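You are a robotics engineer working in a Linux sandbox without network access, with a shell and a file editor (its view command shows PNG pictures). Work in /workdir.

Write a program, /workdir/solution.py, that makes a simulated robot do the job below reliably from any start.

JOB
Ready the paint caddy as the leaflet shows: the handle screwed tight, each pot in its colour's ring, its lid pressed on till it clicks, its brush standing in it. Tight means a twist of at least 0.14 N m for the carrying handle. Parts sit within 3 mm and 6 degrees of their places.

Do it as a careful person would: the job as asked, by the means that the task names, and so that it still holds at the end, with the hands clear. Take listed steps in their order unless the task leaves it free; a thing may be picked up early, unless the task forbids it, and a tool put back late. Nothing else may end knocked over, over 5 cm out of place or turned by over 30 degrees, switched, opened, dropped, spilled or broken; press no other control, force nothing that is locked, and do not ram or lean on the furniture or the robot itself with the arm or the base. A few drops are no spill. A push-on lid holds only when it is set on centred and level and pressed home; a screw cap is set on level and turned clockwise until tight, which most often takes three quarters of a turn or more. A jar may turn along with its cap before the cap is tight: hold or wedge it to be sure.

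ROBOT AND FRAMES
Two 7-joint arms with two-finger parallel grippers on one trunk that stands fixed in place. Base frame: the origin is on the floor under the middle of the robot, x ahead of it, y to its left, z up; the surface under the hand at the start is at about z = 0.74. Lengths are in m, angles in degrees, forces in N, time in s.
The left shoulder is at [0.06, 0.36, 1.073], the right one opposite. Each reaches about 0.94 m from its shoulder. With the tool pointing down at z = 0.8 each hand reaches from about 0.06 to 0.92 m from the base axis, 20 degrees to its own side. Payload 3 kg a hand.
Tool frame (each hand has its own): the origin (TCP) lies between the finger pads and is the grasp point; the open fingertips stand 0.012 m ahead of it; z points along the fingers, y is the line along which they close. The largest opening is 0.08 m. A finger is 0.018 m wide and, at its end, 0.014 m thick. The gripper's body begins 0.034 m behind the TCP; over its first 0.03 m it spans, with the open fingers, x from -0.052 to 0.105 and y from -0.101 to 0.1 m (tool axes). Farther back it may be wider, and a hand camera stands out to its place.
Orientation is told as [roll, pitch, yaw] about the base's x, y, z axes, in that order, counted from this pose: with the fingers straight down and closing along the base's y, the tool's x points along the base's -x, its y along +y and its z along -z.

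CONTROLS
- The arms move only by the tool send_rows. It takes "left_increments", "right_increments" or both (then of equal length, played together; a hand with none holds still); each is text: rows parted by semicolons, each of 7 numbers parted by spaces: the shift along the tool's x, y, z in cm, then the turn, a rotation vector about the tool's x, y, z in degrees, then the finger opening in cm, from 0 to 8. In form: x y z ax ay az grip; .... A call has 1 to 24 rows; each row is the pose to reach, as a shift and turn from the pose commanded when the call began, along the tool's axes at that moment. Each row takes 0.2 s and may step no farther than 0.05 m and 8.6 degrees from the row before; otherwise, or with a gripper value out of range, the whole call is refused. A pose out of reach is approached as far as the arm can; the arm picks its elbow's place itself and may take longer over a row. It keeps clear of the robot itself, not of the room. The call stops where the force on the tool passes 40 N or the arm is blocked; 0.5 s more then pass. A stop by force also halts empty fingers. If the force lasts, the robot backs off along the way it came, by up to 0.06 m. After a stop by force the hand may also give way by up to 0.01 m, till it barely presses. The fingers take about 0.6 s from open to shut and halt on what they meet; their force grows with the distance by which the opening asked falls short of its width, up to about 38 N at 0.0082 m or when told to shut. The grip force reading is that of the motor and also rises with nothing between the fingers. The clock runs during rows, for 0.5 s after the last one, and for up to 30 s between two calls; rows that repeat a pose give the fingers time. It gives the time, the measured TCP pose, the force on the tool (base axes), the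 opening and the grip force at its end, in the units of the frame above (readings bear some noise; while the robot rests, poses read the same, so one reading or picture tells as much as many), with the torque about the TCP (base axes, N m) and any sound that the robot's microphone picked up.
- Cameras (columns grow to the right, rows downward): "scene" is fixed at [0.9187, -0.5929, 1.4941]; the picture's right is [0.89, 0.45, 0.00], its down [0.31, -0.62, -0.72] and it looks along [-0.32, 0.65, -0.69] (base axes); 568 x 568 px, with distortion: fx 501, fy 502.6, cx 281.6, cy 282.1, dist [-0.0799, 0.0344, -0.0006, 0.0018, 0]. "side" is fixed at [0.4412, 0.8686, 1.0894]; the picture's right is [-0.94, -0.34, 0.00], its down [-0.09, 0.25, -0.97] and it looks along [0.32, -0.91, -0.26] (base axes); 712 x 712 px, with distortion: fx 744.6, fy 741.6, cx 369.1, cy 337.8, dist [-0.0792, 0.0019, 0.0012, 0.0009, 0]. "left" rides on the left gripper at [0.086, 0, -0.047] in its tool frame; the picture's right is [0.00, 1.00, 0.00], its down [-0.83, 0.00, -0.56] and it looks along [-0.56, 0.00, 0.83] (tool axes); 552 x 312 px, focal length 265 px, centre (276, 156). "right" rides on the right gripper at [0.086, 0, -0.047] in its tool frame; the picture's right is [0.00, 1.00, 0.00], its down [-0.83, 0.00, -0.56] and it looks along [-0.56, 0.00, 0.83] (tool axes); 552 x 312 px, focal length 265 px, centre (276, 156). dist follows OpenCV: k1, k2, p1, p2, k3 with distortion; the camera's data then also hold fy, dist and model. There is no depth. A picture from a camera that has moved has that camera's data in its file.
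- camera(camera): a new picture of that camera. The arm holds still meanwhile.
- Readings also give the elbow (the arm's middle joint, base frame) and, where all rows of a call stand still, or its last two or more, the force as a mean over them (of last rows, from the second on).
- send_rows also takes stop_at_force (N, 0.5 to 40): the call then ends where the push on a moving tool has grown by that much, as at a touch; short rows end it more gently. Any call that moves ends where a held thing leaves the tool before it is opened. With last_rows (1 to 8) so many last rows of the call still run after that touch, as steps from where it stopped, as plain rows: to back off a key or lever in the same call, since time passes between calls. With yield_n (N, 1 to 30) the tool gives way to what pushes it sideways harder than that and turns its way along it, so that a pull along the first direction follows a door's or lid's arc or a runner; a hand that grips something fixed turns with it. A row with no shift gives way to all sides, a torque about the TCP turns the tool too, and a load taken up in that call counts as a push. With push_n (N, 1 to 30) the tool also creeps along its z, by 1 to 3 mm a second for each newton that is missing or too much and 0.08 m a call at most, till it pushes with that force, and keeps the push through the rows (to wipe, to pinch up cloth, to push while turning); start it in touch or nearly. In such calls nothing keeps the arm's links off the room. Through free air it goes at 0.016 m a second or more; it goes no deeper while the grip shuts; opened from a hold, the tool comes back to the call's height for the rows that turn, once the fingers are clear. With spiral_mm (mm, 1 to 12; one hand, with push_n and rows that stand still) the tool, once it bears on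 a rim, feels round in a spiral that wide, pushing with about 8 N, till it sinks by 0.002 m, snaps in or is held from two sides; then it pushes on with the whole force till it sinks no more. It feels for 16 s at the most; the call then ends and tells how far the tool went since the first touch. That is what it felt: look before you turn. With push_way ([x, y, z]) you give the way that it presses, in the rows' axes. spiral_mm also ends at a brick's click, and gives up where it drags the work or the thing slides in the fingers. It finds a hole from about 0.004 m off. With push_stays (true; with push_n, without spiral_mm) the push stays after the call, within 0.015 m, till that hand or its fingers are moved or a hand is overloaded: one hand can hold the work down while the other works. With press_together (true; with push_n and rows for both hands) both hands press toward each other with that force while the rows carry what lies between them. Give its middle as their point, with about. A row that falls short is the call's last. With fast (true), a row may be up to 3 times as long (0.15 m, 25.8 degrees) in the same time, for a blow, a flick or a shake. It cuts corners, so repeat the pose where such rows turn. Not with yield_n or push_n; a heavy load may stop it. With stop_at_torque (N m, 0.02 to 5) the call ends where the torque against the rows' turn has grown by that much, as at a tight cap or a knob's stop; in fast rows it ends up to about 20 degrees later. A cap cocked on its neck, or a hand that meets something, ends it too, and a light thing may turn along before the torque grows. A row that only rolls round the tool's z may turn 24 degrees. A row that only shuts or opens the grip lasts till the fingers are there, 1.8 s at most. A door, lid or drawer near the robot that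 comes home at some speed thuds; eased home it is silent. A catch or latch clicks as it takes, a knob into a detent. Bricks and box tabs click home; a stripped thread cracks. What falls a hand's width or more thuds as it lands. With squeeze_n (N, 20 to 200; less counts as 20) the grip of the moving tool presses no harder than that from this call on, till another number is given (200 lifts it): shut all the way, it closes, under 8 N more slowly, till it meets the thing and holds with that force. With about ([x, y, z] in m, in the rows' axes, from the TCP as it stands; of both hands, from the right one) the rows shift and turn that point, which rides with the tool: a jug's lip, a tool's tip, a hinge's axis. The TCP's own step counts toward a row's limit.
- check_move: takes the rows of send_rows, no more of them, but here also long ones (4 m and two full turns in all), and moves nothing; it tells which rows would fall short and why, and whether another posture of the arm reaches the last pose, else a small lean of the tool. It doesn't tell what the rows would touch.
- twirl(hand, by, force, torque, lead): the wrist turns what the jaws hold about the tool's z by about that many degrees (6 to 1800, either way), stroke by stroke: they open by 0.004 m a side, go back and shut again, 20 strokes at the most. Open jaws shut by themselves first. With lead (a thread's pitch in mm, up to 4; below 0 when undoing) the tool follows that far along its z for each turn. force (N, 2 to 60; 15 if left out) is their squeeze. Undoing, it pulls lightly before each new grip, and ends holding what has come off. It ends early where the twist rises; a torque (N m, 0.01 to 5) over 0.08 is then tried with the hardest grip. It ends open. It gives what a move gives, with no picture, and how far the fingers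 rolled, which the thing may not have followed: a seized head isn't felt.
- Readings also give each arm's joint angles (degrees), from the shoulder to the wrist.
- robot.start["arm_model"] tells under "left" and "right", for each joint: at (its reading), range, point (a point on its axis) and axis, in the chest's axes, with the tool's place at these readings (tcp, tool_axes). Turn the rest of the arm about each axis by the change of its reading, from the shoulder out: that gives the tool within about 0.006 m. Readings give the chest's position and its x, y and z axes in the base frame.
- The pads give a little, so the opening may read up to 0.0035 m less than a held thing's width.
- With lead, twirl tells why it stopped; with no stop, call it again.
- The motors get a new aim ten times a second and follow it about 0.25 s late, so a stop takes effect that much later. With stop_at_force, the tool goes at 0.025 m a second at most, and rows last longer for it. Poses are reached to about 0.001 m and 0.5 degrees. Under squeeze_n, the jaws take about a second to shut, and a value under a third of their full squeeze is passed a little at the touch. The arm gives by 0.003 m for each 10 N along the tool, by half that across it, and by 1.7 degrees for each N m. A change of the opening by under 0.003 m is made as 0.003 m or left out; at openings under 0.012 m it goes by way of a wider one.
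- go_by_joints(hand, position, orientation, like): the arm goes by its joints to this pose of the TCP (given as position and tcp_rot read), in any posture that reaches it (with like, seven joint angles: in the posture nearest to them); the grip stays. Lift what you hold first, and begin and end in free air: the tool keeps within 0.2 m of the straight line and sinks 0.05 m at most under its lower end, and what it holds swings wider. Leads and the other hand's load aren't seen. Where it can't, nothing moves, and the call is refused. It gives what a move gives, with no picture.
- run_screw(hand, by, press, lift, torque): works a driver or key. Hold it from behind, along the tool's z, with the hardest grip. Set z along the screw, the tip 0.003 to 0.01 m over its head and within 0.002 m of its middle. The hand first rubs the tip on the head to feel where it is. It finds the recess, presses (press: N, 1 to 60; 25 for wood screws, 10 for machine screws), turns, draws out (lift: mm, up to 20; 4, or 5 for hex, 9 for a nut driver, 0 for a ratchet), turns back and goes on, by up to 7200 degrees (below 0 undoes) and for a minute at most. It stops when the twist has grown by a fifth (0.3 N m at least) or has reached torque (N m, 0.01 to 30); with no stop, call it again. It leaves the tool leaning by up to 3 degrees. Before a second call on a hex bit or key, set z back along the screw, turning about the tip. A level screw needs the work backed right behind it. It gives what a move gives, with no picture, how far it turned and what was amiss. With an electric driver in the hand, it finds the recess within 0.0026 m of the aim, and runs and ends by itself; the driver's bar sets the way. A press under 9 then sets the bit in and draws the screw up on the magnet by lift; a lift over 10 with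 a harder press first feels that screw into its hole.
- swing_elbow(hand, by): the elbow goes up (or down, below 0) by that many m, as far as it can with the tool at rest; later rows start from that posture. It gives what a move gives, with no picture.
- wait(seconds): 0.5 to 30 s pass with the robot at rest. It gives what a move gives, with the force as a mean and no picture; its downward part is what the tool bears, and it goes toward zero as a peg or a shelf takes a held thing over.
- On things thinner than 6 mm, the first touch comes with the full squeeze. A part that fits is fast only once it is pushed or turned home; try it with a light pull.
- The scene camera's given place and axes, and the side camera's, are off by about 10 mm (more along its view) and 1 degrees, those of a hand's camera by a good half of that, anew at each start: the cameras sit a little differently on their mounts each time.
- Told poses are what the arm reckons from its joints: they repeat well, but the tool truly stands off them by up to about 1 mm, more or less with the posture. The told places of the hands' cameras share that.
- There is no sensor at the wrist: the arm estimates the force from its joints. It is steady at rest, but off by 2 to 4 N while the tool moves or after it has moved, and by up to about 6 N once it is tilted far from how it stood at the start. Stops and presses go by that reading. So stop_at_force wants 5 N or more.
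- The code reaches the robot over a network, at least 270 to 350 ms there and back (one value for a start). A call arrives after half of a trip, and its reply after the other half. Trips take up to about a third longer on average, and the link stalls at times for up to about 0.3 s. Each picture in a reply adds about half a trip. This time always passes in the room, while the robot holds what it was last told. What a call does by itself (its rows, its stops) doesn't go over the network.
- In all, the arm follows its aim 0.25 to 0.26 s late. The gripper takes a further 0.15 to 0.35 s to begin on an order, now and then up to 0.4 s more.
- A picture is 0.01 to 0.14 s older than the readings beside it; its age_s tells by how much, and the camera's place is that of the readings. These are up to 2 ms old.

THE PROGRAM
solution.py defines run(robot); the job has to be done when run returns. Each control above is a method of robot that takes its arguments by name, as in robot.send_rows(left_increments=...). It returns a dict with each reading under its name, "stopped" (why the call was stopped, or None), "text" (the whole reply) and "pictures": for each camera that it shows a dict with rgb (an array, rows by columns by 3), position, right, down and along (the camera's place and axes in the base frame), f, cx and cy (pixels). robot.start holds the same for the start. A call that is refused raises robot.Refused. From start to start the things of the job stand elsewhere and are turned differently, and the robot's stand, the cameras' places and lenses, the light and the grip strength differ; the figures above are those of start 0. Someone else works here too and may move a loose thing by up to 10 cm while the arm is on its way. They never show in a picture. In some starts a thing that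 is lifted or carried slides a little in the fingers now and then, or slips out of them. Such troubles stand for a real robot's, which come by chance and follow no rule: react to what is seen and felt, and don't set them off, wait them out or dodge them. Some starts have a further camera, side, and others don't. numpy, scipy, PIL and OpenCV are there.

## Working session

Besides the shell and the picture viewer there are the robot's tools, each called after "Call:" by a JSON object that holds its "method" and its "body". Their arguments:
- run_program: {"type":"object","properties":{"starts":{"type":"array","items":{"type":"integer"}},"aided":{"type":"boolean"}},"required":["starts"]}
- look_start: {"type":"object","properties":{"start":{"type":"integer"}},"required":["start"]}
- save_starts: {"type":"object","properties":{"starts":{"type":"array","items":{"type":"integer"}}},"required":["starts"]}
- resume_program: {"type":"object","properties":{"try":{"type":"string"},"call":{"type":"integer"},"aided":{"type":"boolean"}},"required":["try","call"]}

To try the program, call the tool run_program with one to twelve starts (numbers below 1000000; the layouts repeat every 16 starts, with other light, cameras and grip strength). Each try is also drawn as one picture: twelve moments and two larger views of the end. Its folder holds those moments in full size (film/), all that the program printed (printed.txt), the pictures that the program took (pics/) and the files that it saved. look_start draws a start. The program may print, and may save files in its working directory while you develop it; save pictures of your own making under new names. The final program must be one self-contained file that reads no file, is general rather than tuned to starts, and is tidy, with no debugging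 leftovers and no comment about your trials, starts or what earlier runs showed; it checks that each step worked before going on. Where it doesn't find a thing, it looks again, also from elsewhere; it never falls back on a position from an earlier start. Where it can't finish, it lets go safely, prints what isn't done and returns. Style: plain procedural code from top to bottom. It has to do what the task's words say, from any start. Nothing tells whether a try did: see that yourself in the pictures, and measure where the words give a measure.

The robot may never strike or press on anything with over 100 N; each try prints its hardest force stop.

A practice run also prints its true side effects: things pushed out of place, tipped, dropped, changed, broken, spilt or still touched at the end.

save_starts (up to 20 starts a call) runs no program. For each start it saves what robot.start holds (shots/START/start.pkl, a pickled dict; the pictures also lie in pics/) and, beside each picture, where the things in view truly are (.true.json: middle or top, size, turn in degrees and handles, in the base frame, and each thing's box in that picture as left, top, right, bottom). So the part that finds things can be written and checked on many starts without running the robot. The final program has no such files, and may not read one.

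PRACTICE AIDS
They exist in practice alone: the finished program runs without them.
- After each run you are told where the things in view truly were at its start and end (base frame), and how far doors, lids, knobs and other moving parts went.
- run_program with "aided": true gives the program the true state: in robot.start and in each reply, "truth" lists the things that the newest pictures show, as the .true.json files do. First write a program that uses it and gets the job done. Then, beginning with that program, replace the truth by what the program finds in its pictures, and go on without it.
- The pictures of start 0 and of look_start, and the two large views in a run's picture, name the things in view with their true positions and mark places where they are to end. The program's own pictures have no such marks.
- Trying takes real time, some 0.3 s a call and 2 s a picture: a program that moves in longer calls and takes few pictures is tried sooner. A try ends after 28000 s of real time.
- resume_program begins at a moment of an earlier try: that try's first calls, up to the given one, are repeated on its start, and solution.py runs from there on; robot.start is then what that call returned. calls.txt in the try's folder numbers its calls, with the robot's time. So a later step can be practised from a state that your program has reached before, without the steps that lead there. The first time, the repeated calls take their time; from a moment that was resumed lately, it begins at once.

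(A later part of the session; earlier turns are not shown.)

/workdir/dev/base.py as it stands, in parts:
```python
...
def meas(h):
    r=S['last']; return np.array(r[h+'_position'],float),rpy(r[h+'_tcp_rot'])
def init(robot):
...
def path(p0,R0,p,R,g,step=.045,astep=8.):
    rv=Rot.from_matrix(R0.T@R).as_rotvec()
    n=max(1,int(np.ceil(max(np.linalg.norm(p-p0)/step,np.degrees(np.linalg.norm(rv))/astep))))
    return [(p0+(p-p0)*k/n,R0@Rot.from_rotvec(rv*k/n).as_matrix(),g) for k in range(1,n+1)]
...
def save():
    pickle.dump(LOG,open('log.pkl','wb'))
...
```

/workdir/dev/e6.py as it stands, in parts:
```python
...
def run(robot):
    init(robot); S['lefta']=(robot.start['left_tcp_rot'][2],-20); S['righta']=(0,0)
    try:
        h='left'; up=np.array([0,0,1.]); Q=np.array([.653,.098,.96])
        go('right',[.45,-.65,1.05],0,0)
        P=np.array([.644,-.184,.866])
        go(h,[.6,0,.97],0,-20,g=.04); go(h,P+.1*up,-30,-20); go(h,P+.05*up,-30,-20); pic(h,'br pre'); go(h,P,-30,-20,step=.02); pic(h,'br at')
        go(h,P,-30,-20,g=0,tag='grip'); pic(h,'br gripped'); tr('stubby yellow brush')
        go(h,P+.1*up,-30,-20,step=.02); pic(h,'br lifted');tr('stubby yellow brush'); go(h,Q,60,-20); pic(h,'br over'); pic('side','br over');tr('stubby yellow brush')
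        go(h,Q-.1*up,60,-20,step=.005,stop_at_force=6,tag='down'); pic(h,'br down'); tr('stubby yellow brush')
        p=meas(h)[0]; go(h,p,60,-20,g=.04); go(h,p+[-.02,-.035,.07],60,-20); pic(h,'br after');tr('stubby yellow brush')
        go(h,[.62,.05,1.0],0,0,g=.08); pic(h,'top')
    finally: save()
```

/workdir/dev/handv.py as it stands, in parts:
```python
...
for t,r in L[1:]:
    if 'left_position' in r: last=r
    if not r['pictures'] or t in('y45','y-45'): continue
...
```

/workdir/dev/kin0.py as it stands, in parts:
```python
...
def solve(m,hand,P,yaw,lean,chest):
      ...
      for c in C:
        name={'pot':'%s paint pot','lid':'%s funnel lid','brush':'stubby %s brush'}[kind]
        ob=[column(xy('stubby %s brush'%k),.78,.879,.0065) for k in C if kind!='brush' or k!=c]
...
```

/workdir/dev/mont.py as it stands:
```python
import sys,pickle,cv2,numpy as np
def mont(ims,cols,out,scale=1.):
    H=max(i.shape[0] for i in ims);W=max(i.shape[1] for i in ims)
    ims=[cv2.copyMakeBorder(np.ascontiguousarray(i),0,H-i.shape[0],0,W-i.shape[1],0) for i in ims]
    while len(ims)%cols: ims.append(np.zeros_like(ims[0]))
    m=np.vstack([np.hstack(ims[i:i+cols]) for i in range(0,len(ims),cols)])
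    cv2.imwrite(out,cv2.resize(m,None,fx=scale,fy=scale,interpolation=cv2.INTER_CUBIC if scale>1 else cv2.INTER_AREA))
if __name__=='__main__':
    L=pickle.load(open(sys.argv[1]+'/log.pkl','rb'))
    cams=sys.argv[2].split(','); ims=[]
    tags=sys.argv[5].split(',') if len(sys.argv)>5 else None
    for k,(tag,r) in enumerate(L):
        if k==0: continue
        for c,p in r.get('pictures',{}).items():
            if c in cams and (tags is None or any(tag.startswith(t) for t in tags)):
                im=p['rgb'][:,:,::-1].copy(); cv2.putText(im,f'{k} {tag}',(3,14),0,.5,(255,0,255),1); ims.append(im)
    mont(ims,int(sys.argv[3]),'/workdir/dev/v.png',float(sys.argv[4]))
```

View /workdir/dev/v.png

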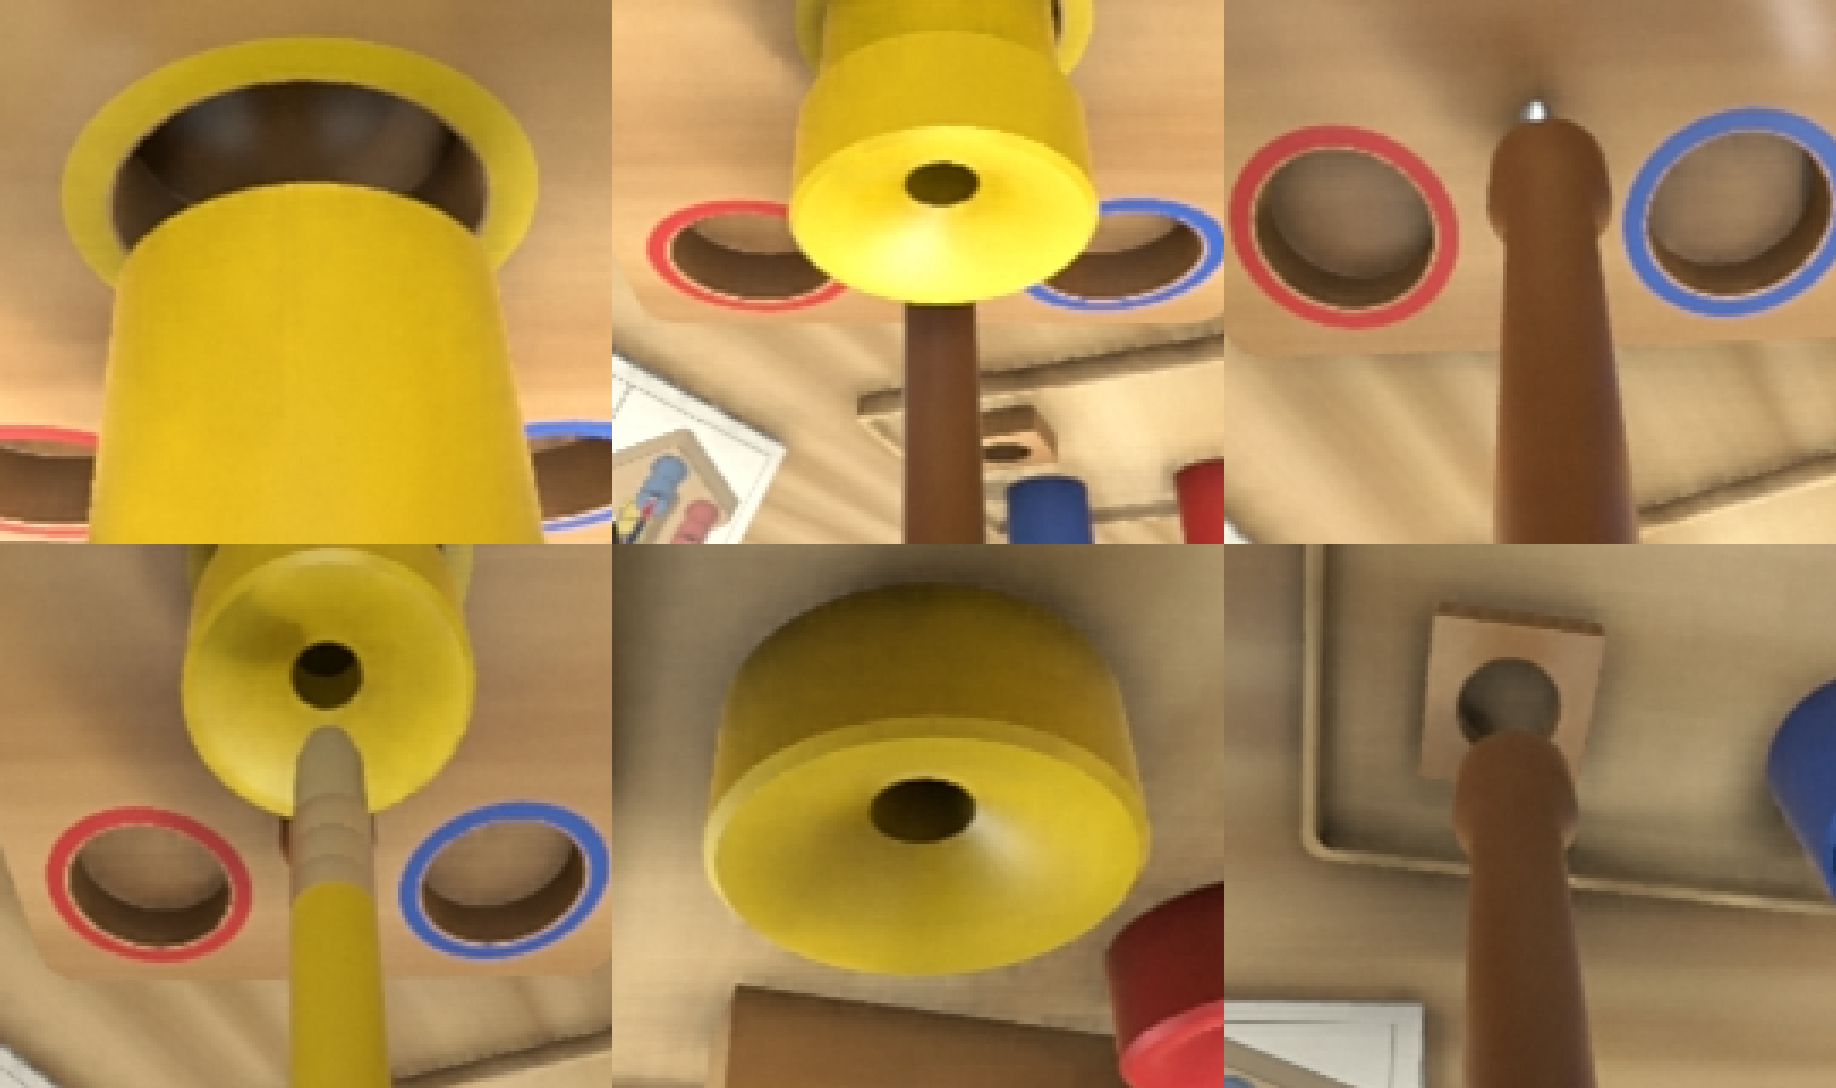

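```bash
cd /workdir && mkdir -p src && cat > dev/col2.py <<'E'
import pickle,json,numpy as np,cv2,sys
sys.path.insert(0,'dev')
from mont import mont
def ramp(v,lo,hi): return np.clip((v-lo)/(hi-lo),0,1).astype(np.float32)
def maps(rgb):
    r,g,b=np.moveaxis(np.log(cv2.GaussianBlur(rgb.astype(np.float32),(0,0),.6)+8),2,0)
    warm,gold=r-g,g-b
    wood=(warm>0.05)&(warm<.4)&(gold>.15)&(gold<.6)
    warm,gold,dark=warm-np.median(warm[wood]),gold-np.median(gold[wood]),np.percentile(g[wood],60)-g
    red=warm-.65*gold
    return dict(red=ramp(red,.14,.3)*ramp(gold,.2,.05),yellow=ramp(gold-1.55*warm,.15,.4)*ramp(gold,-.1,0),blue=ramp(-gold-.5*warm,.42,.62)*ramp(warm,-.1,-.2),
       brown=ramp(red,.03,.09)*ramp(red,.35,.25)*ramp(dark,.25,.6))
if __name__=='__main__':
  ims=[]
  for i in map(int,sys.argv[2:]):
    s=pickle.load(open(f'shots/{i}/start.pkl','rb')); rgb=s['pictures'][sys.argv[1]]['rgb']; m=maps(rgb)
    o=m['red'][...,None]*[0,0,255]+m['yellow'][...,None]*[0,255,255]+m['blue'][...,None]*[255,80,0]+m['brown'][...,None]*[0,160,0]
    ims+=[rgb[:,:,::-1],np.clip(o,0,255).astype(np.uint8)]
  mont(ims,4,'dev/v.png',.85)
E
python3 dev/col2.py left 8 11 34 36 44 48 20 32 40 4 52 12
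```

```text
(no output)
```

View /workdir/dev/v.png

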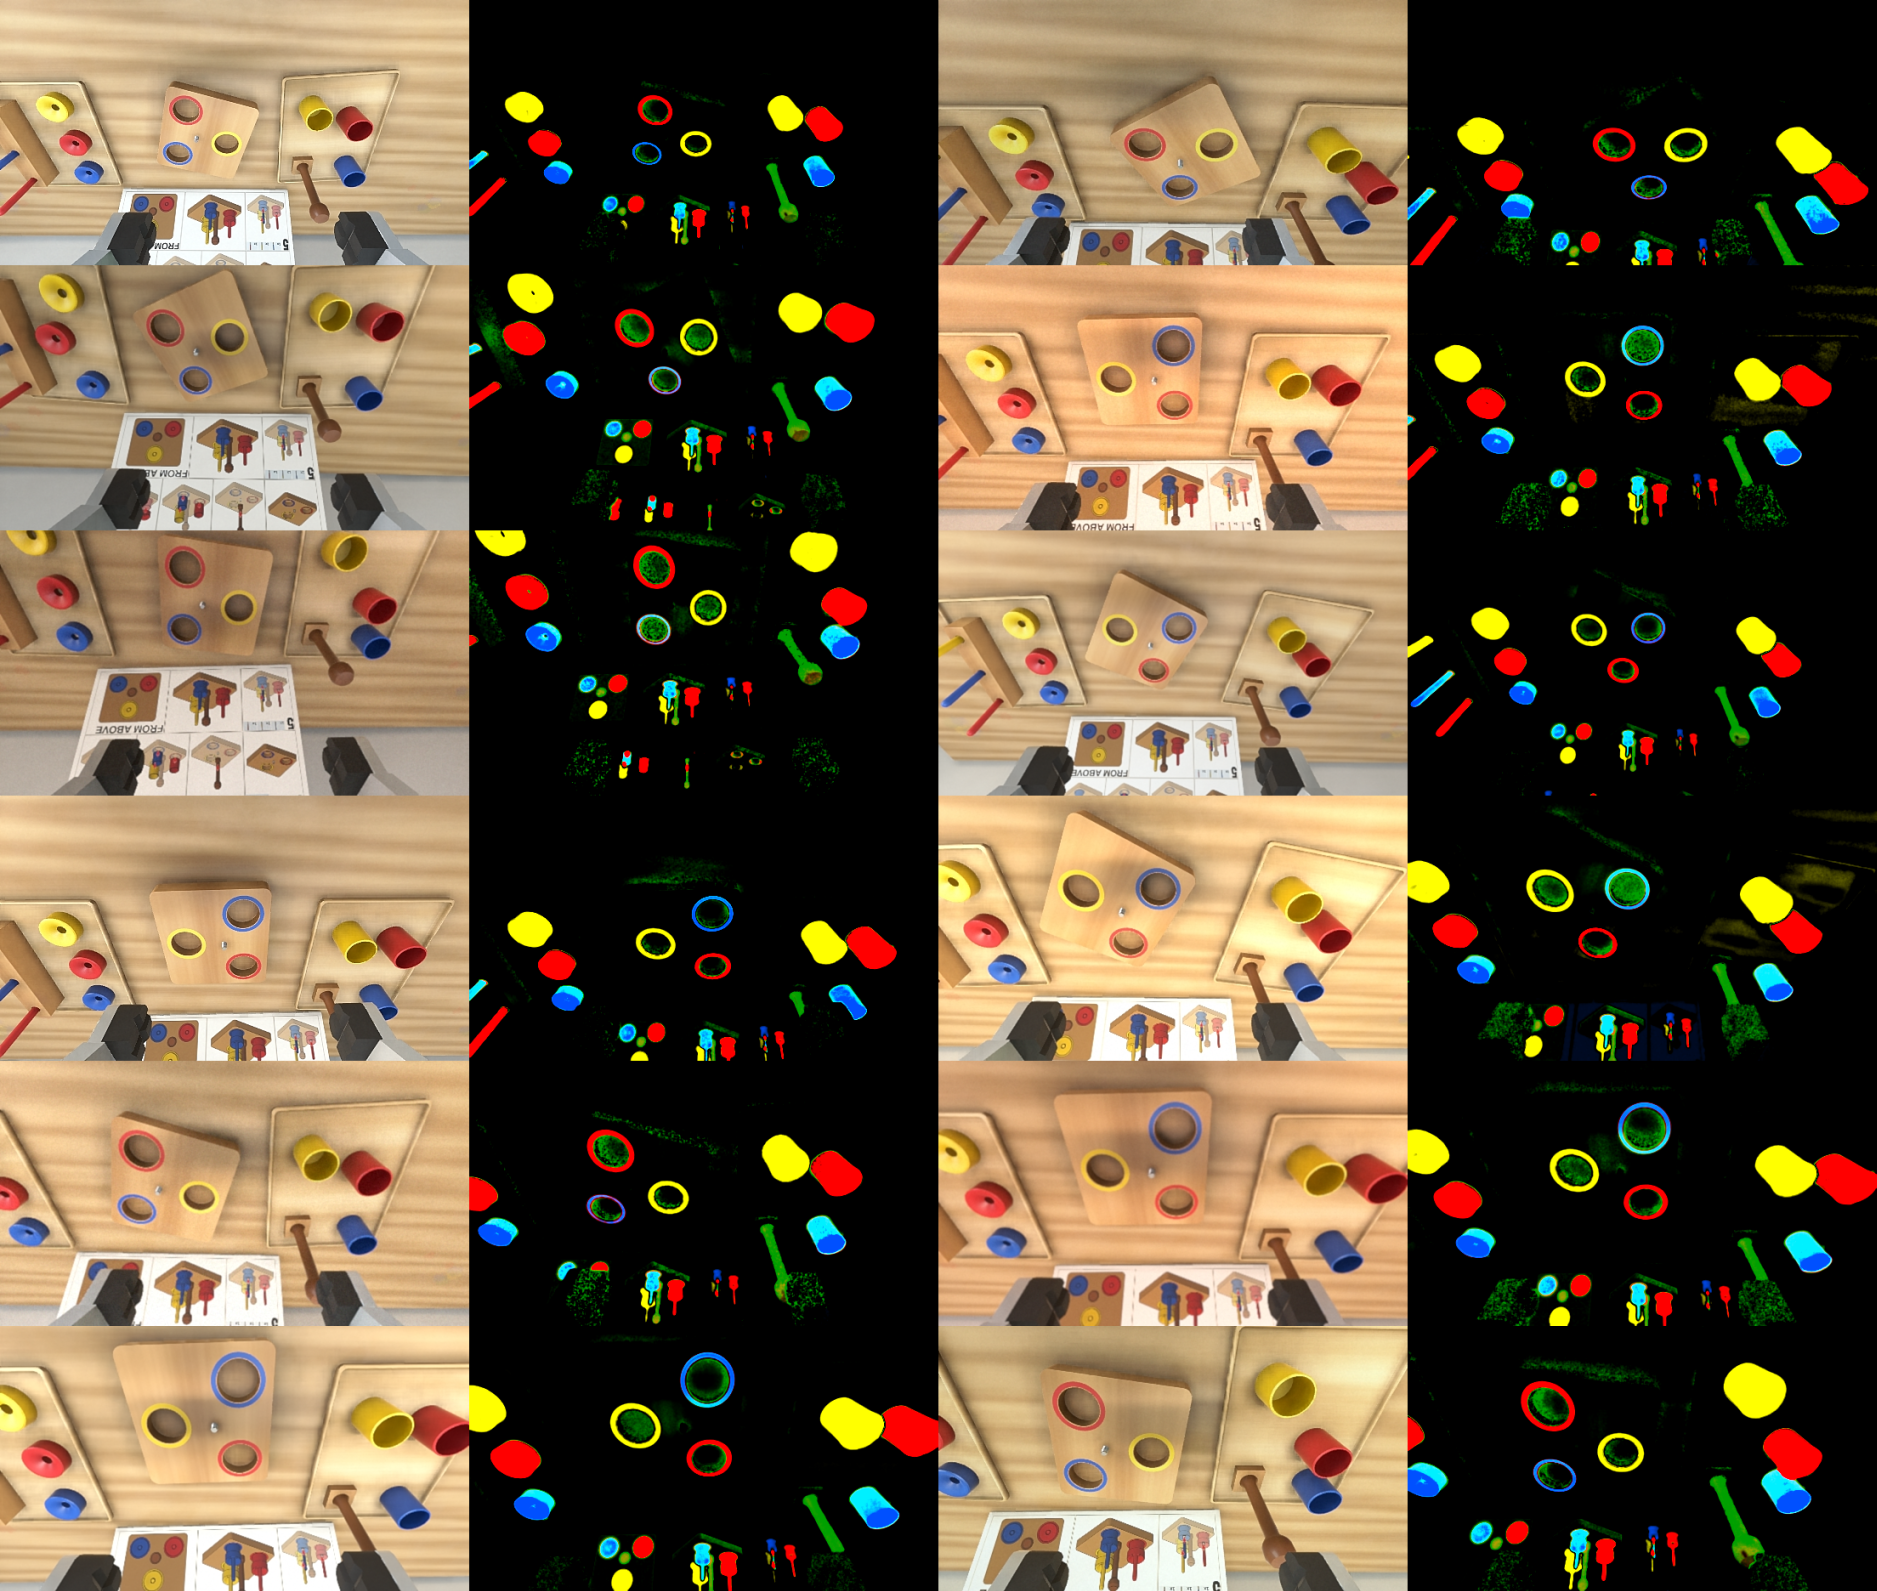

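```bash
cd /workdir && python3 - <<'E'
import json,glob,pickle,numpy as np
for i in range(16):
    T={}
    for f in glob.glob(f'shots/{i}/pics/*.true.json'):
        for t in json.load(open(f))['things']: T[t['name']]=t
    l=T.get('paint caddy leaflet'); b=T['paint caddy block']
    print(i,l and (l['centre'],l['yaw'],l['size']),b['centre'],b['yaw'],T['lid and brush tray']['centre'],T['lid and brush tray']['yaw'],T['paint pot tray']['yaw'])
print(sorted(T))
s=pickle.load(open('shots/3/start.pkl','rb'))
print({k:v for k,v in s['pictures']['scene'].items() if k!='rgb'})
print(s['arm_model']['left'])
print([k for k in s])
print(s['text'][-600:])
E
```

```text
0 None [0.69, 0.083, 0.762] 152.0 [0.749, -0.179, 0.764] -88.0 -100.0
1 ([0.965, 0.13, 0.873], -91.0, [0.42, 0.193, 0.265]) [0.675, 0.139, 0.762] 152.0 [0.709, -0.123, 0.764] -87.0 -97.0
2 ([0.92, 0.226, 0.873], -89.0, [0.42, 0.193, 0.265]) [0.657, 0.212, 0.762] 23.0 [0.657, -0.059, 0.764] -94.0 -87.0
3 ([0.915, 0.2, 0.873], -90.0, [0.42, 0.193, 0.265]) [0.65, 0.185, 0.762] 76.0 [0.662, -0.079, 0.764] -87.0 -87.0
4 ([0.969, 0.182, 0.873], -89.0, [0.42, 0.193, 0.265]) [0.648, 0.16, 0.762] -179.0 [0.715, -0.13, 0.764] -90.0 -90.0
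5 ([0.915, 0.1, 0.873], -90.0, [0.42, 0.193, 0.265]) [0.635, 0.111, 0.762] 107.0 [0.657, -0.169, 0.764] -88.0 -86.0
6 ([0.915, 0.15, 0.873], -90.0, [0.42, 0.193, 0.265]) [0.627, 0.159, 0.762] -159.0 [0.657, -0.125, 0.764] -86.0 -93.0Traceback (most recent call last):
  File "<stdin>", line 7, in <module>
KeyError: 'lid and brush tray'
```

```bash
cd /workdir && python3 - <<'E'
import json,glob,pickle,numpy as np
for i in range(7,16):
    T={}
    for f in [f for k in (0,16,32) for f in glob.glob(f'shots/{i+k}/pics/*.true.json')]:
        for t in json.load(open(f))['things']: T[t['name']]=t
    l=T.get('paint caddy leaflet'); b=T['paint caddy block']
    print(i,l and (l['centre'],l['yaw']),b['centre'],b['yaw'])
print(sorted(T))
s=pickle.load(open('shots/3/start.pkl','rb'))
print({k:v for k,v in s['pictures']['scene'].items() if k!='rgb'})
print(s['arm_model']['left'])
print([k for k in s])
E
cat > src/10_vision.py <<'E'
# ---------------------------------------------------------------- pictures

def ramp(value, low, high):
    return np.clip((value - low) / (high - low), 0, 1).astype(np.float32)


def colour_maps(rgb):
    """How much each pixel looks like each colour, with the wooden table as the reference."""
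    r, g, b = np.moveaxis(np.log(cv2.GaussianBlur(rgb, (0, 0), 0.6) + 8), 2, 0)
    warm, gold = r - g, g - b
    wood = (warm > 0.05) & (warm < 0.4) & (gold > 0.15) & (gold < 0.6)
    if wood.sum() < 100:
        wood[:] = True
    warm, gold = warm - np.median(warm[wood]), gold - np.median(gold[wood])
    dark, red = np.percentile(g[wood], 60) - g, warm - 0.65 * gold
    return {"red": ramp(red, 0.14, 0.3) * ramp(gold, 0.2, 0.05) * ramp(warm, 0, 0.1),
            "yellow": ramp(gold - 1.55 * warm, 0.15, 0.4) * ramp(gold, -0.1, 0),
            "blue": ramp(-gold - 0.5 * warm, 0.42, 0.62) * ramp(warm, -0.1, -0.2),
            "brown": ramp(red, 0.03, 0.09) * ramp(red, 0.35, 0.25) * ramp(dark, 0.25, 0.6) * ramp(warm, -0.05, 0.03),
            "white": ramp(gold, -0.1, -0.2) * ramp(abs(red), 0.2, 0.1) * ramp(dark, 0.1, -0.05)}


def make_view(picture, mount=np.zeros(6)):
    """A picture with its colour maps and its camera, corrected by the camera's error on its mount."""
    rgb = picture["rgb"].astype(np.float32)
    view = dict(colour_maps(rgb), rgb=rgb, free=np.ones(rgb.shape[:2], np.uint8),
                eye=np.array(picture["position"], float),
                axes=np.array([picture["right"], picture["down"], picture["along"]], float).T,
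                focal=np.array([picture["f"], picture.get("fy", picture["f"])]),
                centre=np.array([picture["cx"], picture["cy"]]) - 0.5,
                bend=np.array(picture.get("dist", [0, 0])[:2], float))
    shift_camera(view, mount)
    return view


def shift_camera(view, step):
    view["eye"] = view["eye"] + view["axes"] @ step[:3]
    view["axes"] = view["axes"] @ Rotation.from_rotvec(step[3:]).as_matrix()


def project(view, points):
    local = (points - view["eye"]) @ view["axes"]
    flat = np.clip(local[..., :2] / np.maximum(local[..., 2:], 0.005), -8, 8)
    square = np.minimum((flat ** 2).sum(-1, keepdims=True), 1)
    return flat * (1 + view["bend"][0] * square + view["bend"][1] * square ** 2) * view["focal"] + view["centre"]


def at_height(view, pixel, height):
    """The point at that height which a pixel shows."""
    flat = (pixel - view["centre"]) / view["focal"]
    ray = view["axes"] @ np.append(flat / (1 + view["bend"][0] * flat @ flat), 1)
    return view["eye"] + ray * (height - view["eye"][2]) / min(ray[2], -0.01)


def sample(image, pixels):
    pixels = pixels.astype(np.float32)
    return cv2.remap(image, pixels[..., 0], pixels[..., 1], cv2.INTER_LINEAR)


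def paint(view, image, points, value):
    """Fills the convex outline of these points."""
    cv2.fillConvexPoly(image, cv2.convexHull(np.int32(project(view, points) * 8)), value, shift=3)


# ---------------------------------------------------------------- finding things

def new_thing(kind, colour, foot, axis=UP):
    return {"kind": kind, "colour": colour, "foot": np.array(foot, float), "axis": np.array(axis, float)}


def along(thing, height):
    return thing["foot"] + height * thing["axis"]


def circles(thing, profile, count=36):
    """Points on the circles (height, radius) round a thing's axis."""
    side = np.cross(thing["axis"], np.eye(3)[np.argmin(abs(thing["axis"]))])
    side /= np.linalg.norm(side)
    angle = np.arange(count)[:, None] * 2 * np.pi / count
    rim = np.cos(angle) * side + np.sin(angle) * np.cross(thing["axis"], side)
    return np.vstack([along(thing, height) + radius * rim for height, radius in profile])


def silhouette(view, things):
    image = np.zeros_like(view["free"])
    for thing in sorted(things, key=lambda t: t["kind"] != "ring"):
        for index, profile in enumerate(SHAPES[thing["kind"]]):
            paint(view, image, circles(thing, profile), int(thing["kind"] != "ring" or index == 0))
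    return image


def usable(view, thing, others):
    """The pixels where neither the fingers nor other things can be mistaken for this thing's edge."""
    distance = np.linalg.norm(along(thing, HEIGHT[thing["kind"]] / 2) - view["eye"])
    covers = [other for other in others if other is not thing and (
        other["colour"] == thing["colour"] and (other["kind"] != "ring" or thing["kind"] != "ring")
        or other["kind"] != "ring"
        and np.linalg.norm(along(other, HEIGHT[other["kind"]] / 2) - view["eye"]) < distance + 0.01)]
    free = view["free"] * (1 - silhouette(view, covers))
    return cv2.erode(free, np.ones((7, 7), np.uint8), borderValue=0)


def outline(view, thing, free):
    """Points of a thing's outline that should show in a view, their pixels, and the outward normals there."""
    pieces = [circles(thing, profile, 60) for profile in SHAPES[thing["kind"]]]
    hulls = [cv2.convexHull(np.float32(project(view, piece)), returnPoints=False)[:, 0] for piece in pieces]
    found = []
    for index, (piece, hull) in enumerate(zip(pieces, hulls)):
        corners = piece[np.append(hull, hull[0])]
        length = np.append(0, np.cumsum(np.linalg.norm(np.diff(project(view, corners), axis=0), axis=1)))
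        stops = np.linspace(0, length[-1], int(np.clip(length[-1] / 3, 16, 150)), endpoint=False)
        points = np.stack([np.interp(stops, length, corners[:, k]) for k in range(3)], 1)
        pixels = project(view, points)
        normals = (np.roll(pixels, -1, 0) - np.roll(pixels, 1, 0))[:, ::-1] * [1, -1]
        normals /= np.linalg.norm(normals, axis=1, keepdims=True) + 1e-9
        keep = (sample(free, pixels[None])[0] > 0) & (points[:, 2] > thing.get("sunk", 0))
        if thing["kind"] == "ring":
            normals *= 1 - 2 * index
        for other in range(len(pieces)):
            if other != index and thing["kind"] != "ring":
                border = np.float32(project(view, pieces[other][hulls[other]]))
                keep &= [cv2.pointPolygonTest(border, (u, v), True) < -0.5 for u, v in (pixels + 2 * normals).tolist()]
        found.append(np.hstack([points, pixels, normals])[keep])
    return np.split(np.vstack(found), [3, 5], axis=1)


def edge_offsets(view, colour, pixels, normals, reach):
    """How far along each normal the colour really ends, in pixels; NaN where it doesn't within reach."""
    steps = np.arange(-reach - 3, reach + 3.1, 0.5)
    inside = sample(view[colour], pixels[:, None] + normals[:, None] * steps[:, None])
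    drop = cv2.filter2D(inside, -1, np.float32([[0, 1, 1, 1, 1, 0, 0, 0, -1, -1, -1, -1, 0]]) / 4)[:, 6:-6]
    best = np.argmax(drop * (1 - 0.4 * abs(steps[6:-6]) / reach), axis=1)
    offsets = steps[6:-6][best]
    for _ in range(2):
        steps = offsets[:, None] + np.arange(-2.5, 2.6, 0.5)
        rgb = sample(view["rgb"], pixels[:, None] + normals[:, None] * steps[..., None])
        contrast = rgb[:, :1] - rgb[:, -1:]
        share = np.clip(((rgb - rgb[:, -1:]) * contrast).sum(2) / ((contrast ** 2).sum(2) + 1), 0, 1)
        offsets = offsets + 0.5 * share.sum(1) - 2.75
    return np.where(drop[np.arange(len(best)), best] > 0.35, offsets, np.nan)


def fit(views, group, others, spread, reaches=(12, 6, 3, 2), pivot=None, frame=np.eye(3), mount=None):
    """Moves a rigid group of things till their outlines lie on the edges in the views.

    spread tells how far it may plausibly shift (m) and turn (degrees) about the pivot, in the frame's axes.
    With mount, the error of the camera on its mount is found as well and added to it.
    Returns the share of the outline that lies on an edge and the number of outline points in view."""
    if pivot is None:
        pivot = np.mean([along(thing, HEIGHT[thing["kind"]] / 2) for thing in group], axis=0)
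    camera = np.array([0.008, 0.008, 0.008, 0.02, 0.02, 0.02]) * (1e-5 if mount is None else 1)
    scale = np.concatenate([spread[:3], np.radians(spread[3:]), camera])
    pairs = [(view, thing, usable(view, thing, others)) for view in views for thing in group]
    total = np.zeros(12)
    for reach in reaches:
        slopes, offsets = [np.zeros((0, 12))], [np.zeros(0)]
        for view, thing, free in pairs:
            points, pixels, normals = outline(view, thing, free)
            if len(points):
                local = (points - view["eye"]) @ view["axes"]
                pull = normals * view["focal"] / local[:, 2:]
                pull = np.c_[pull, -(pull * local[:, :2]).sum(1) / local[:, 2]]
                push = pull @ view["axes"].T
                slopes.append(np.hstack([push @ frame, np.cross(points - pivot, push) @ frame,
                                         -pull, np.cross(pull, local)]) * scale)
                offsets.append(edge_offsets(view, thing["colour"], pixels, normals, reach))
        offsets = np.concatenate(offsets)
        count, hit = len(offsets), np.isfinite(offsets)
        slopes, offsets, step = np.vstack(slopes)[hit], offsets[hit], np.zeros(12)
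        for width in np.geomspace(reach, max(reach / 6, 0.5), 8):
            weighted = slopes.T / (1 + ((offsets - slopes @ step) / width) ** 2) ** 2
            step = np.linalg.solve(weighted @ slopes + np.eye(12), weighted @ offsets - total)
        share = (abs(offsets - slopes @ step) < 1.2).sum() / max(count, 1)
        total, step = total + step, step * scale
        shift, turn = frame @ step[:3], Rotation.from_rotvec(frame @ step[3:6])
        for thing in group:
            thing["foot"], thing["axis"] = pivot + shift + turn.apply(thing["foot"] - pivot), turn.apply(thing["axis"])
        pivot = pivot + shift
        if mount is not None:
            mount += step[6:]
            for view in views:
                shift_camera(view, step[6:])
    return share, count
E
cat > src/00_head.py <<'E'
"""Readies the paint caddy: handle screwed on, pots in their rings, lids pressed on, brushes standing in them."""
import cv2
import numpy as np
from scipy.spatial.transform import Rotation

UP = np.array([0.0, 0.0, 1.0])
DOWN = np.diag([-1.0, 1.0, -1.0])
COLOURS = ("red", "yellow", "blue")

# The coloured outline of each kind of thing: convex pieces, each a list of circles (height over its foot, radius).
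SHAPES = {"ring": [[(0, 0.0314)], [(0, 0.0253)]],
          "pot": [[(0, 0.0235), (0.001, 0.024), (0.054, 0.024), (0.055, 0.0235)]],
          "lid": [[(0, 0.027), (0.02, 0.027), (0.022, 0.026)]],
          "brush": [[(0.04, 0.006), (0.128, 0.0065), (0.133, 0.005), (0.135, 0.002)]],
          "handle": [[(0, 0.0115), (0.012, 0.0115), (0.018, 0.009)], [(0.018, 0.009), (0.118, 0.009)],
                     [(0.118, 0.011), (0.126, 0.016), (0.135, 0.017), (0.145, 0.0155), (0.151, 0.011)]]}
HEIGHT = {"ring": 0, "pot": 0.055, "lid": 0.022, "brush": 0.135, "handle": 0.151}


E
cat > dev/shape.py <<'E'
import pickle,sys
exec(open('src/00_head.py').read()+open('src/10_vision.py').read())
sys.path.insert(0,'dev')
from mont import mont
LOGS={}
def get(run,k,mount):
    if run not in LOGS: LOGS[run]=pickle.load(open(f'runs/{run}_start1/log.pkl','rb'))
    L=LOGS[run]; v=make_view(L[k][1]['pictures']['left'],mount)
    r=[x for t,x in L[:k] if 'left_position' in x][-1]
    v['tcp']=np.array(r['left_position']); v['R']=Rotation.from_euler('xyz',r['left_tcp_rot'],degrees=True).as_matrix()@DOWN; w=r['left_opening']/2
    for s in(-1,1):
        pts=np.array([(x,s*y,z) for x in(-.011,.011) for y,z in((w-.001,.014),(w+.016,.014),(w+.032,-.02),(w-.001,-.02))])
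        paint(v,v['free'],v['tcp']+pts@v['R'].T,0)
    return v
def draw(v,things,others=(),z=3,crop=True):
    im=cv2.resize(np.uint8(v['rgb'][:,:,::-1]*(.7+.3*v['free'][...,None])),None,fx=z,fy=z,interpolation=cv2.INTER_CUBIC); A=[]
    for t in things:
        P,px,n=outline(v,t,usable(v,t,others))
        if not len(P): continue
        e=edge_offsets(v,t['colour'],px,n,3); A.append(px)
        for p,nn,o in zip(px,n,e):
            cv2.circle(im,tuple(np.int32((p+.5)*z)),1,(0,255,0) if abs(o)<1.2 else (255,0,255),-1)
    if crop and A:
        A=np.vstack(A); c=np.int32((A.min(0)+A.max(0))/2*z); x=int(np.clip(c[0]-230,0,im.shape[1]-460)); y=int(np.clip(c[1]-330,0,im.shape[0]-660)); im=im[y:y+660,x:x+460]
    return im
FLAT=np.array([.02,.02,.001,.3,.3,20])
def block(xy,yaw,z=.77):
    return [new_thing('ring',c,[xy[0]+.062*np.cos(a),xy[1]+.062*np.sin(a),z]) for c,a in zip(COLOURS,np.radians(np.array([210,90,-30])+yaw))]
if __name__=='__main__':
    import time
    mount=np.zeros(6)
    V=[get('002',k,mount) for k in(2,4,6,8,10,13,19)]
    rings=block([.675+.0155*np.sin(np.radians(152)),.139-.0155*np.cos(np.radians(152))],152)
    t=time.time();print(fit(V,rings,[],np.array([.02,.02,.01,.1,.1,20]),(16,8,4,2,2),mount=mount),time.time()-t)
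    print(np.round(mount*1000,2),np.mean([r['foot'] for r in rings],0))
    np.save('dev/m1.npy',mount)
    for v in V:
        out=[]
        for r in rings:
            for k,sh in enumerate(([[(0,.0314)]],[[(0,.0253)]])):
                keep=SHAPES['ring']; SHAPES['ring']=sh
                P,px,n=outline(v,r,usable(v,r,[])); SHAPES['ring']=keep
                if len(P)<10: continue
                e=edge_offsets(v,r['colour'],px,n*(1-2*k),3); out.append('%5.2f/%.2f'%(np.nanmedian(e),np.nanstd(e)))
        print(np.round(v['tcp'],3),'px/mm %.2f'%(.265/np.linalg.norm(v['eye']-rings[0]['foot'])),*out)
    mont([draw(v,rings,z=2,crop=False) for v in V[:4]],2,'dev/v.png',.8)
E
python3 dev/shape.py
```

```text
7 ([0.963, 0.202, 0.873], -90.0) [0.669, 0.207, 0.762] 138.0
8 ([1.018, 0.128, 0.873], -91.0) [0.745, 0.144, 0.762] -17.0
9 None [0.667, 0.117, 0.762] 15.0
10 ([0.966, 0.221, 0.873], -90.0) [0.644, 0.154, 0.762] 98.0
11 ([1.017, 0.143, 0.873], -90.0) [0.708, 0.184, 0.762] 30.0
12 ([0.917, 0.186, 0.873], -89.0) [0.673, 0.233, 0.762] -8.0
13 ([0.915, 0.2, 0.873], -90.0) [0.616, 0.186, 0.762] 14.0
14 None [0.663, 0.127, 0.762] -180.0
15 ([0.922, 0.07, 0.873], -90.0) [0.65, 0.088, 0.762] 98.0
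['blue funnel lid', 'blue paint pot', 'carrying handle', 'lid and brush tray', 'paint caddy block', 'paint caddy leaflet', 'paint pot tray', 'red funnel lid', 'red paint pot', 'stubby blue brush', 'stubby red brush', 'stubby yellow brush', 'yellow funnel lid', 'yellow paint pot']
{'position': array([0.6382, 0.7035, 1.6187]), 'right': array([-0.9979,  0.0647,  0.    ]), 'down': array([ 0.0541,  0.8338, -0.5495]), 'along': array([-0.0356, -0.5483, -0.8355]), 'f': 459.4, 'cx': 281.6, 'cy': 282.1, 'fy': 460.9, 'dist': array([-0.0799,  0.0344, -0.0006,  0.0018,  0.    ]), 'model': 'radial', 'age_s': 0.044}
{'at': [10.15, -4.65, 8.15, 136.05, 0.9, 48.49, 17.68], 'range': [[-164.0, 164.0], [-99.0, 99.0], [-164.0, 164.0], [6.0, 174.0], [-164.0, 164.0], [-33.0, 179.0], [-209.0, 119.0]], 'point': [[0.06, 0.36, 0.0], [0.06, 0.36, 0.0], [0.0348, 0.3645, 0.315], [0.1128, 0.3387, 0.3216], [0.4387, 0.2334, 0.1293], [0.4387, 0.2334, 0.1293], [0.5226, 0.2066, 0.0224]], 'axis': [[0.0, 0.0, -1.0], [0.1763, 0.9843, 0.0], [0.0798, -0.0143, -0.9967], [0.3136, 0.9495, 0.0115], [-0.7141, 0.2279, 0.6619], [0.3037, 0.9528, -0.0003], [-0.001, 0.0006, 1.0]], 'slides': [False, False, False, False, False, False, False], 'tcp': [0.5227, 0.2065, -0.0776], 'tool_axes': [[-1.0, 0.0, -0.001], [0.0, 1.0, -0.0006], [0.001, -0.0006, -1.0]]}
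['stopped', 'text', 'time_s', 'left_position', 'left_tcp_rot', 'left_force', 'left_wrist_torque', 'left_opening', 'left_grip_force', 'left_joint angles', 'left_elbow', 'right_position', 'right_tcp_rot', 'right_force', 'right_wrist_torque', 'right_opening', 'right_grip_force', 'right_joint angles', 'right_elbow', 'chest position', 'chest axes', 'pictures', 'arm_model']
(np.float64(0.8837115072933549), 2468) 0.10092878341674805
[-5.45  3.05 -0.45  0.77 -5.2   0.48] [0.68100953 0.15341857 0.77075579]
[0.645 0.139 0.981] px/mm 0.83 -0.13/0.13  1.04/0.41  0.05/0.06  0.53/0.18 -0.13/0.09  0.91/0.60
[0.646 0.139 0.86 ] px/mm 1.15 -0.19/0.23  1.24/0.79  0.05/0.17  0.74/0.32 -0.10/0.15  0.48/0.49
[0.706 0.139 0.88 ] px/mm 1.46 -0.12/0.12  1.35/1.03  0.10/0.08  1.23/0.18 -0.07/0.15
[0.675 0.169 0.86 ] px/mm 1.36 -0.08/0.11  1.31/0.39  0.18/0.15  0.58/0.30  0.01/0.19  0.49/0.75
[0.675 0.109 0.86 ] px/mm 1.26 -0.13/0.09  1.37/0.87  0.18/0.14  0.78/0.32 -0.20/0.22  0.56/0.49
[0.683 0.368 0.98 ] px/mm 0.73 -0.16/0.14  1.13/0.60  0.11/0.09  0.26/0.44 -0.14/0.15  0.82/0.53
[0.644 0.418 0.979] px/mm 0.65 -0.13/0.10  1.33/0.61 -0.18/0.10  0.90/0.68
```

```bash
cd /workdir && python3 - <<'E'
import re
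s=open('src/10_vision.py').read()
s=s.replace('''        for index, profile in enumerate(SHAPES[thing["kind"]]):
            paint(view, image, circles(thing, profile), int(thing["kind"] != "ring" or index == 0))
''','''        for profile in SHAPES[thing["kind"]]:
            paint(view, image, circles(thing, profile), 1)
        if thing["kind"] == "ring":
            paint(view, image, circles(thing, [(0, RING_HOLE)]), 0)
''')
s=s.replace('''        if thing["kind"] == "ring":
            normals *= 1 - 2 * index
''','').replace('''other != index and thing["kind"] != "ring":''','other != index:')
open('src/10_vision.py','w').write(s)
s=open('src/00_head.py').read()
s=s.replace("[[(0, 0.0314)], [(0, 0.0253)]]","[[(0, 0.0314)]]").replace("HEIGHT = {","RING_HOLE = 0.025\nHEIGHT = {")
open('src/00_head.py','w').write(s)
E
cat > dev/shape2.py <<'E'
exec(open('dev/shape.py').read().split("if __name__")[0])
from scipy.optimize import least_squares
import copy
VB=lambda m:[get('002',k,m) for k in(2,4,6,8,10,13,19,21,24,26,28,30)]+[get('003',9,m),get('008',13,m)]
for rr in(.031,.0312,.0314,.0316):
    SHAPES['ring']=[[(0,rr)]]; mount=np.zeros(6); V=VB(mount)[:12]
    rings=block([.682,.153],152)
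    s=fit(V,rings,[],np.array([.02,.02,.01,.1,.1,20]),(16,8,4,2,2),mount=mount)
    e=[]
    for v in V:
        for r in rings:
            P,px,n=outline(v,r,usable(v,r,[]))
            if len(P): e+=list(edge_offsets(v,r['colour'],px,n,2))
    e=np.array(e); print(rr,s,np.round(mount*1000,2),np.mean([r['foot'] for r in rings],0).round(4),np.nanmedian(e),np.nanmedian(abs(e)))
    if rr==.0314: np.save('dev/m1.npy',mount)
import json
T={t['name']:t for f in('left','scene','right') for t in json.load(open(f'shots/1/pics/000_{f}.true.json'))['things']}
mount=np.load('dev/m1.npy')
W=[new_thing(k,c,[*T[n%c]['centre'][:2],.744]) for k,n in(('pot','%s paint pot'),('lid','%s funnel lid'),('brush','stubby %s brush')) for c in COLOURS]+[new_thing('handle','brown',[*T['carrying handle']['centre'][:2],.744])]
W[-1]['sunk']=.762
for t in W[6:9]: t['sunk']=.795
ims=[]
for kind,vs in(('pot',[('002',k) for k in(13,15,17,19,21)]+[('008',4)]),('lid',[('002',k) for k in(24,26,28,30)]+[('008',23)]),('brush',[('002',k) for k in(24,26,28,30)]+[('009',5)]),('handle',[('002',k) for k in(13,15,17,19,21)]+[('003',3)])):
    V=[get(*a,mount) for a in vs]
    for t in W:
        if t['kind']!=kind: continue
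        f=t['foot'].copy(); s=fit(V,[t],W,np.array([.02,.02,.003,2,2,20])); print(kind,t['colour'],s,((t['foot']-f)*1000).round(1),t['axis'].round(3))
        if t['colour'] in('yellow','brown'): ims+=[draw(v,[t],W) for v in V[-3:]]
mont(ims,6,'dev/v.png',.68)
E
python3 dev/shape2.py
```

```text
Traceback (most recent call last):
  File "/workdir/dev/shape2.py", line 6, in <module>
    SHAPES['ring']=[[(0,rr)]]; mount=np.zeros(6); V=VB(mount)[:12]
                                                    ~~^^^^^^^
  File "/workdir/dev/shape2.py", line 4, in <lambda>
    VB=lambda m:[get('002',k,m) for k in(2,4,6,8,10,13,19,21,24,26,28,30)]+[get('003',9,m),get('008',13,m)]
                 ~~~^^^^^^^^^^^
  File "<string>", line 8, in get
KeyError: 'left'
```

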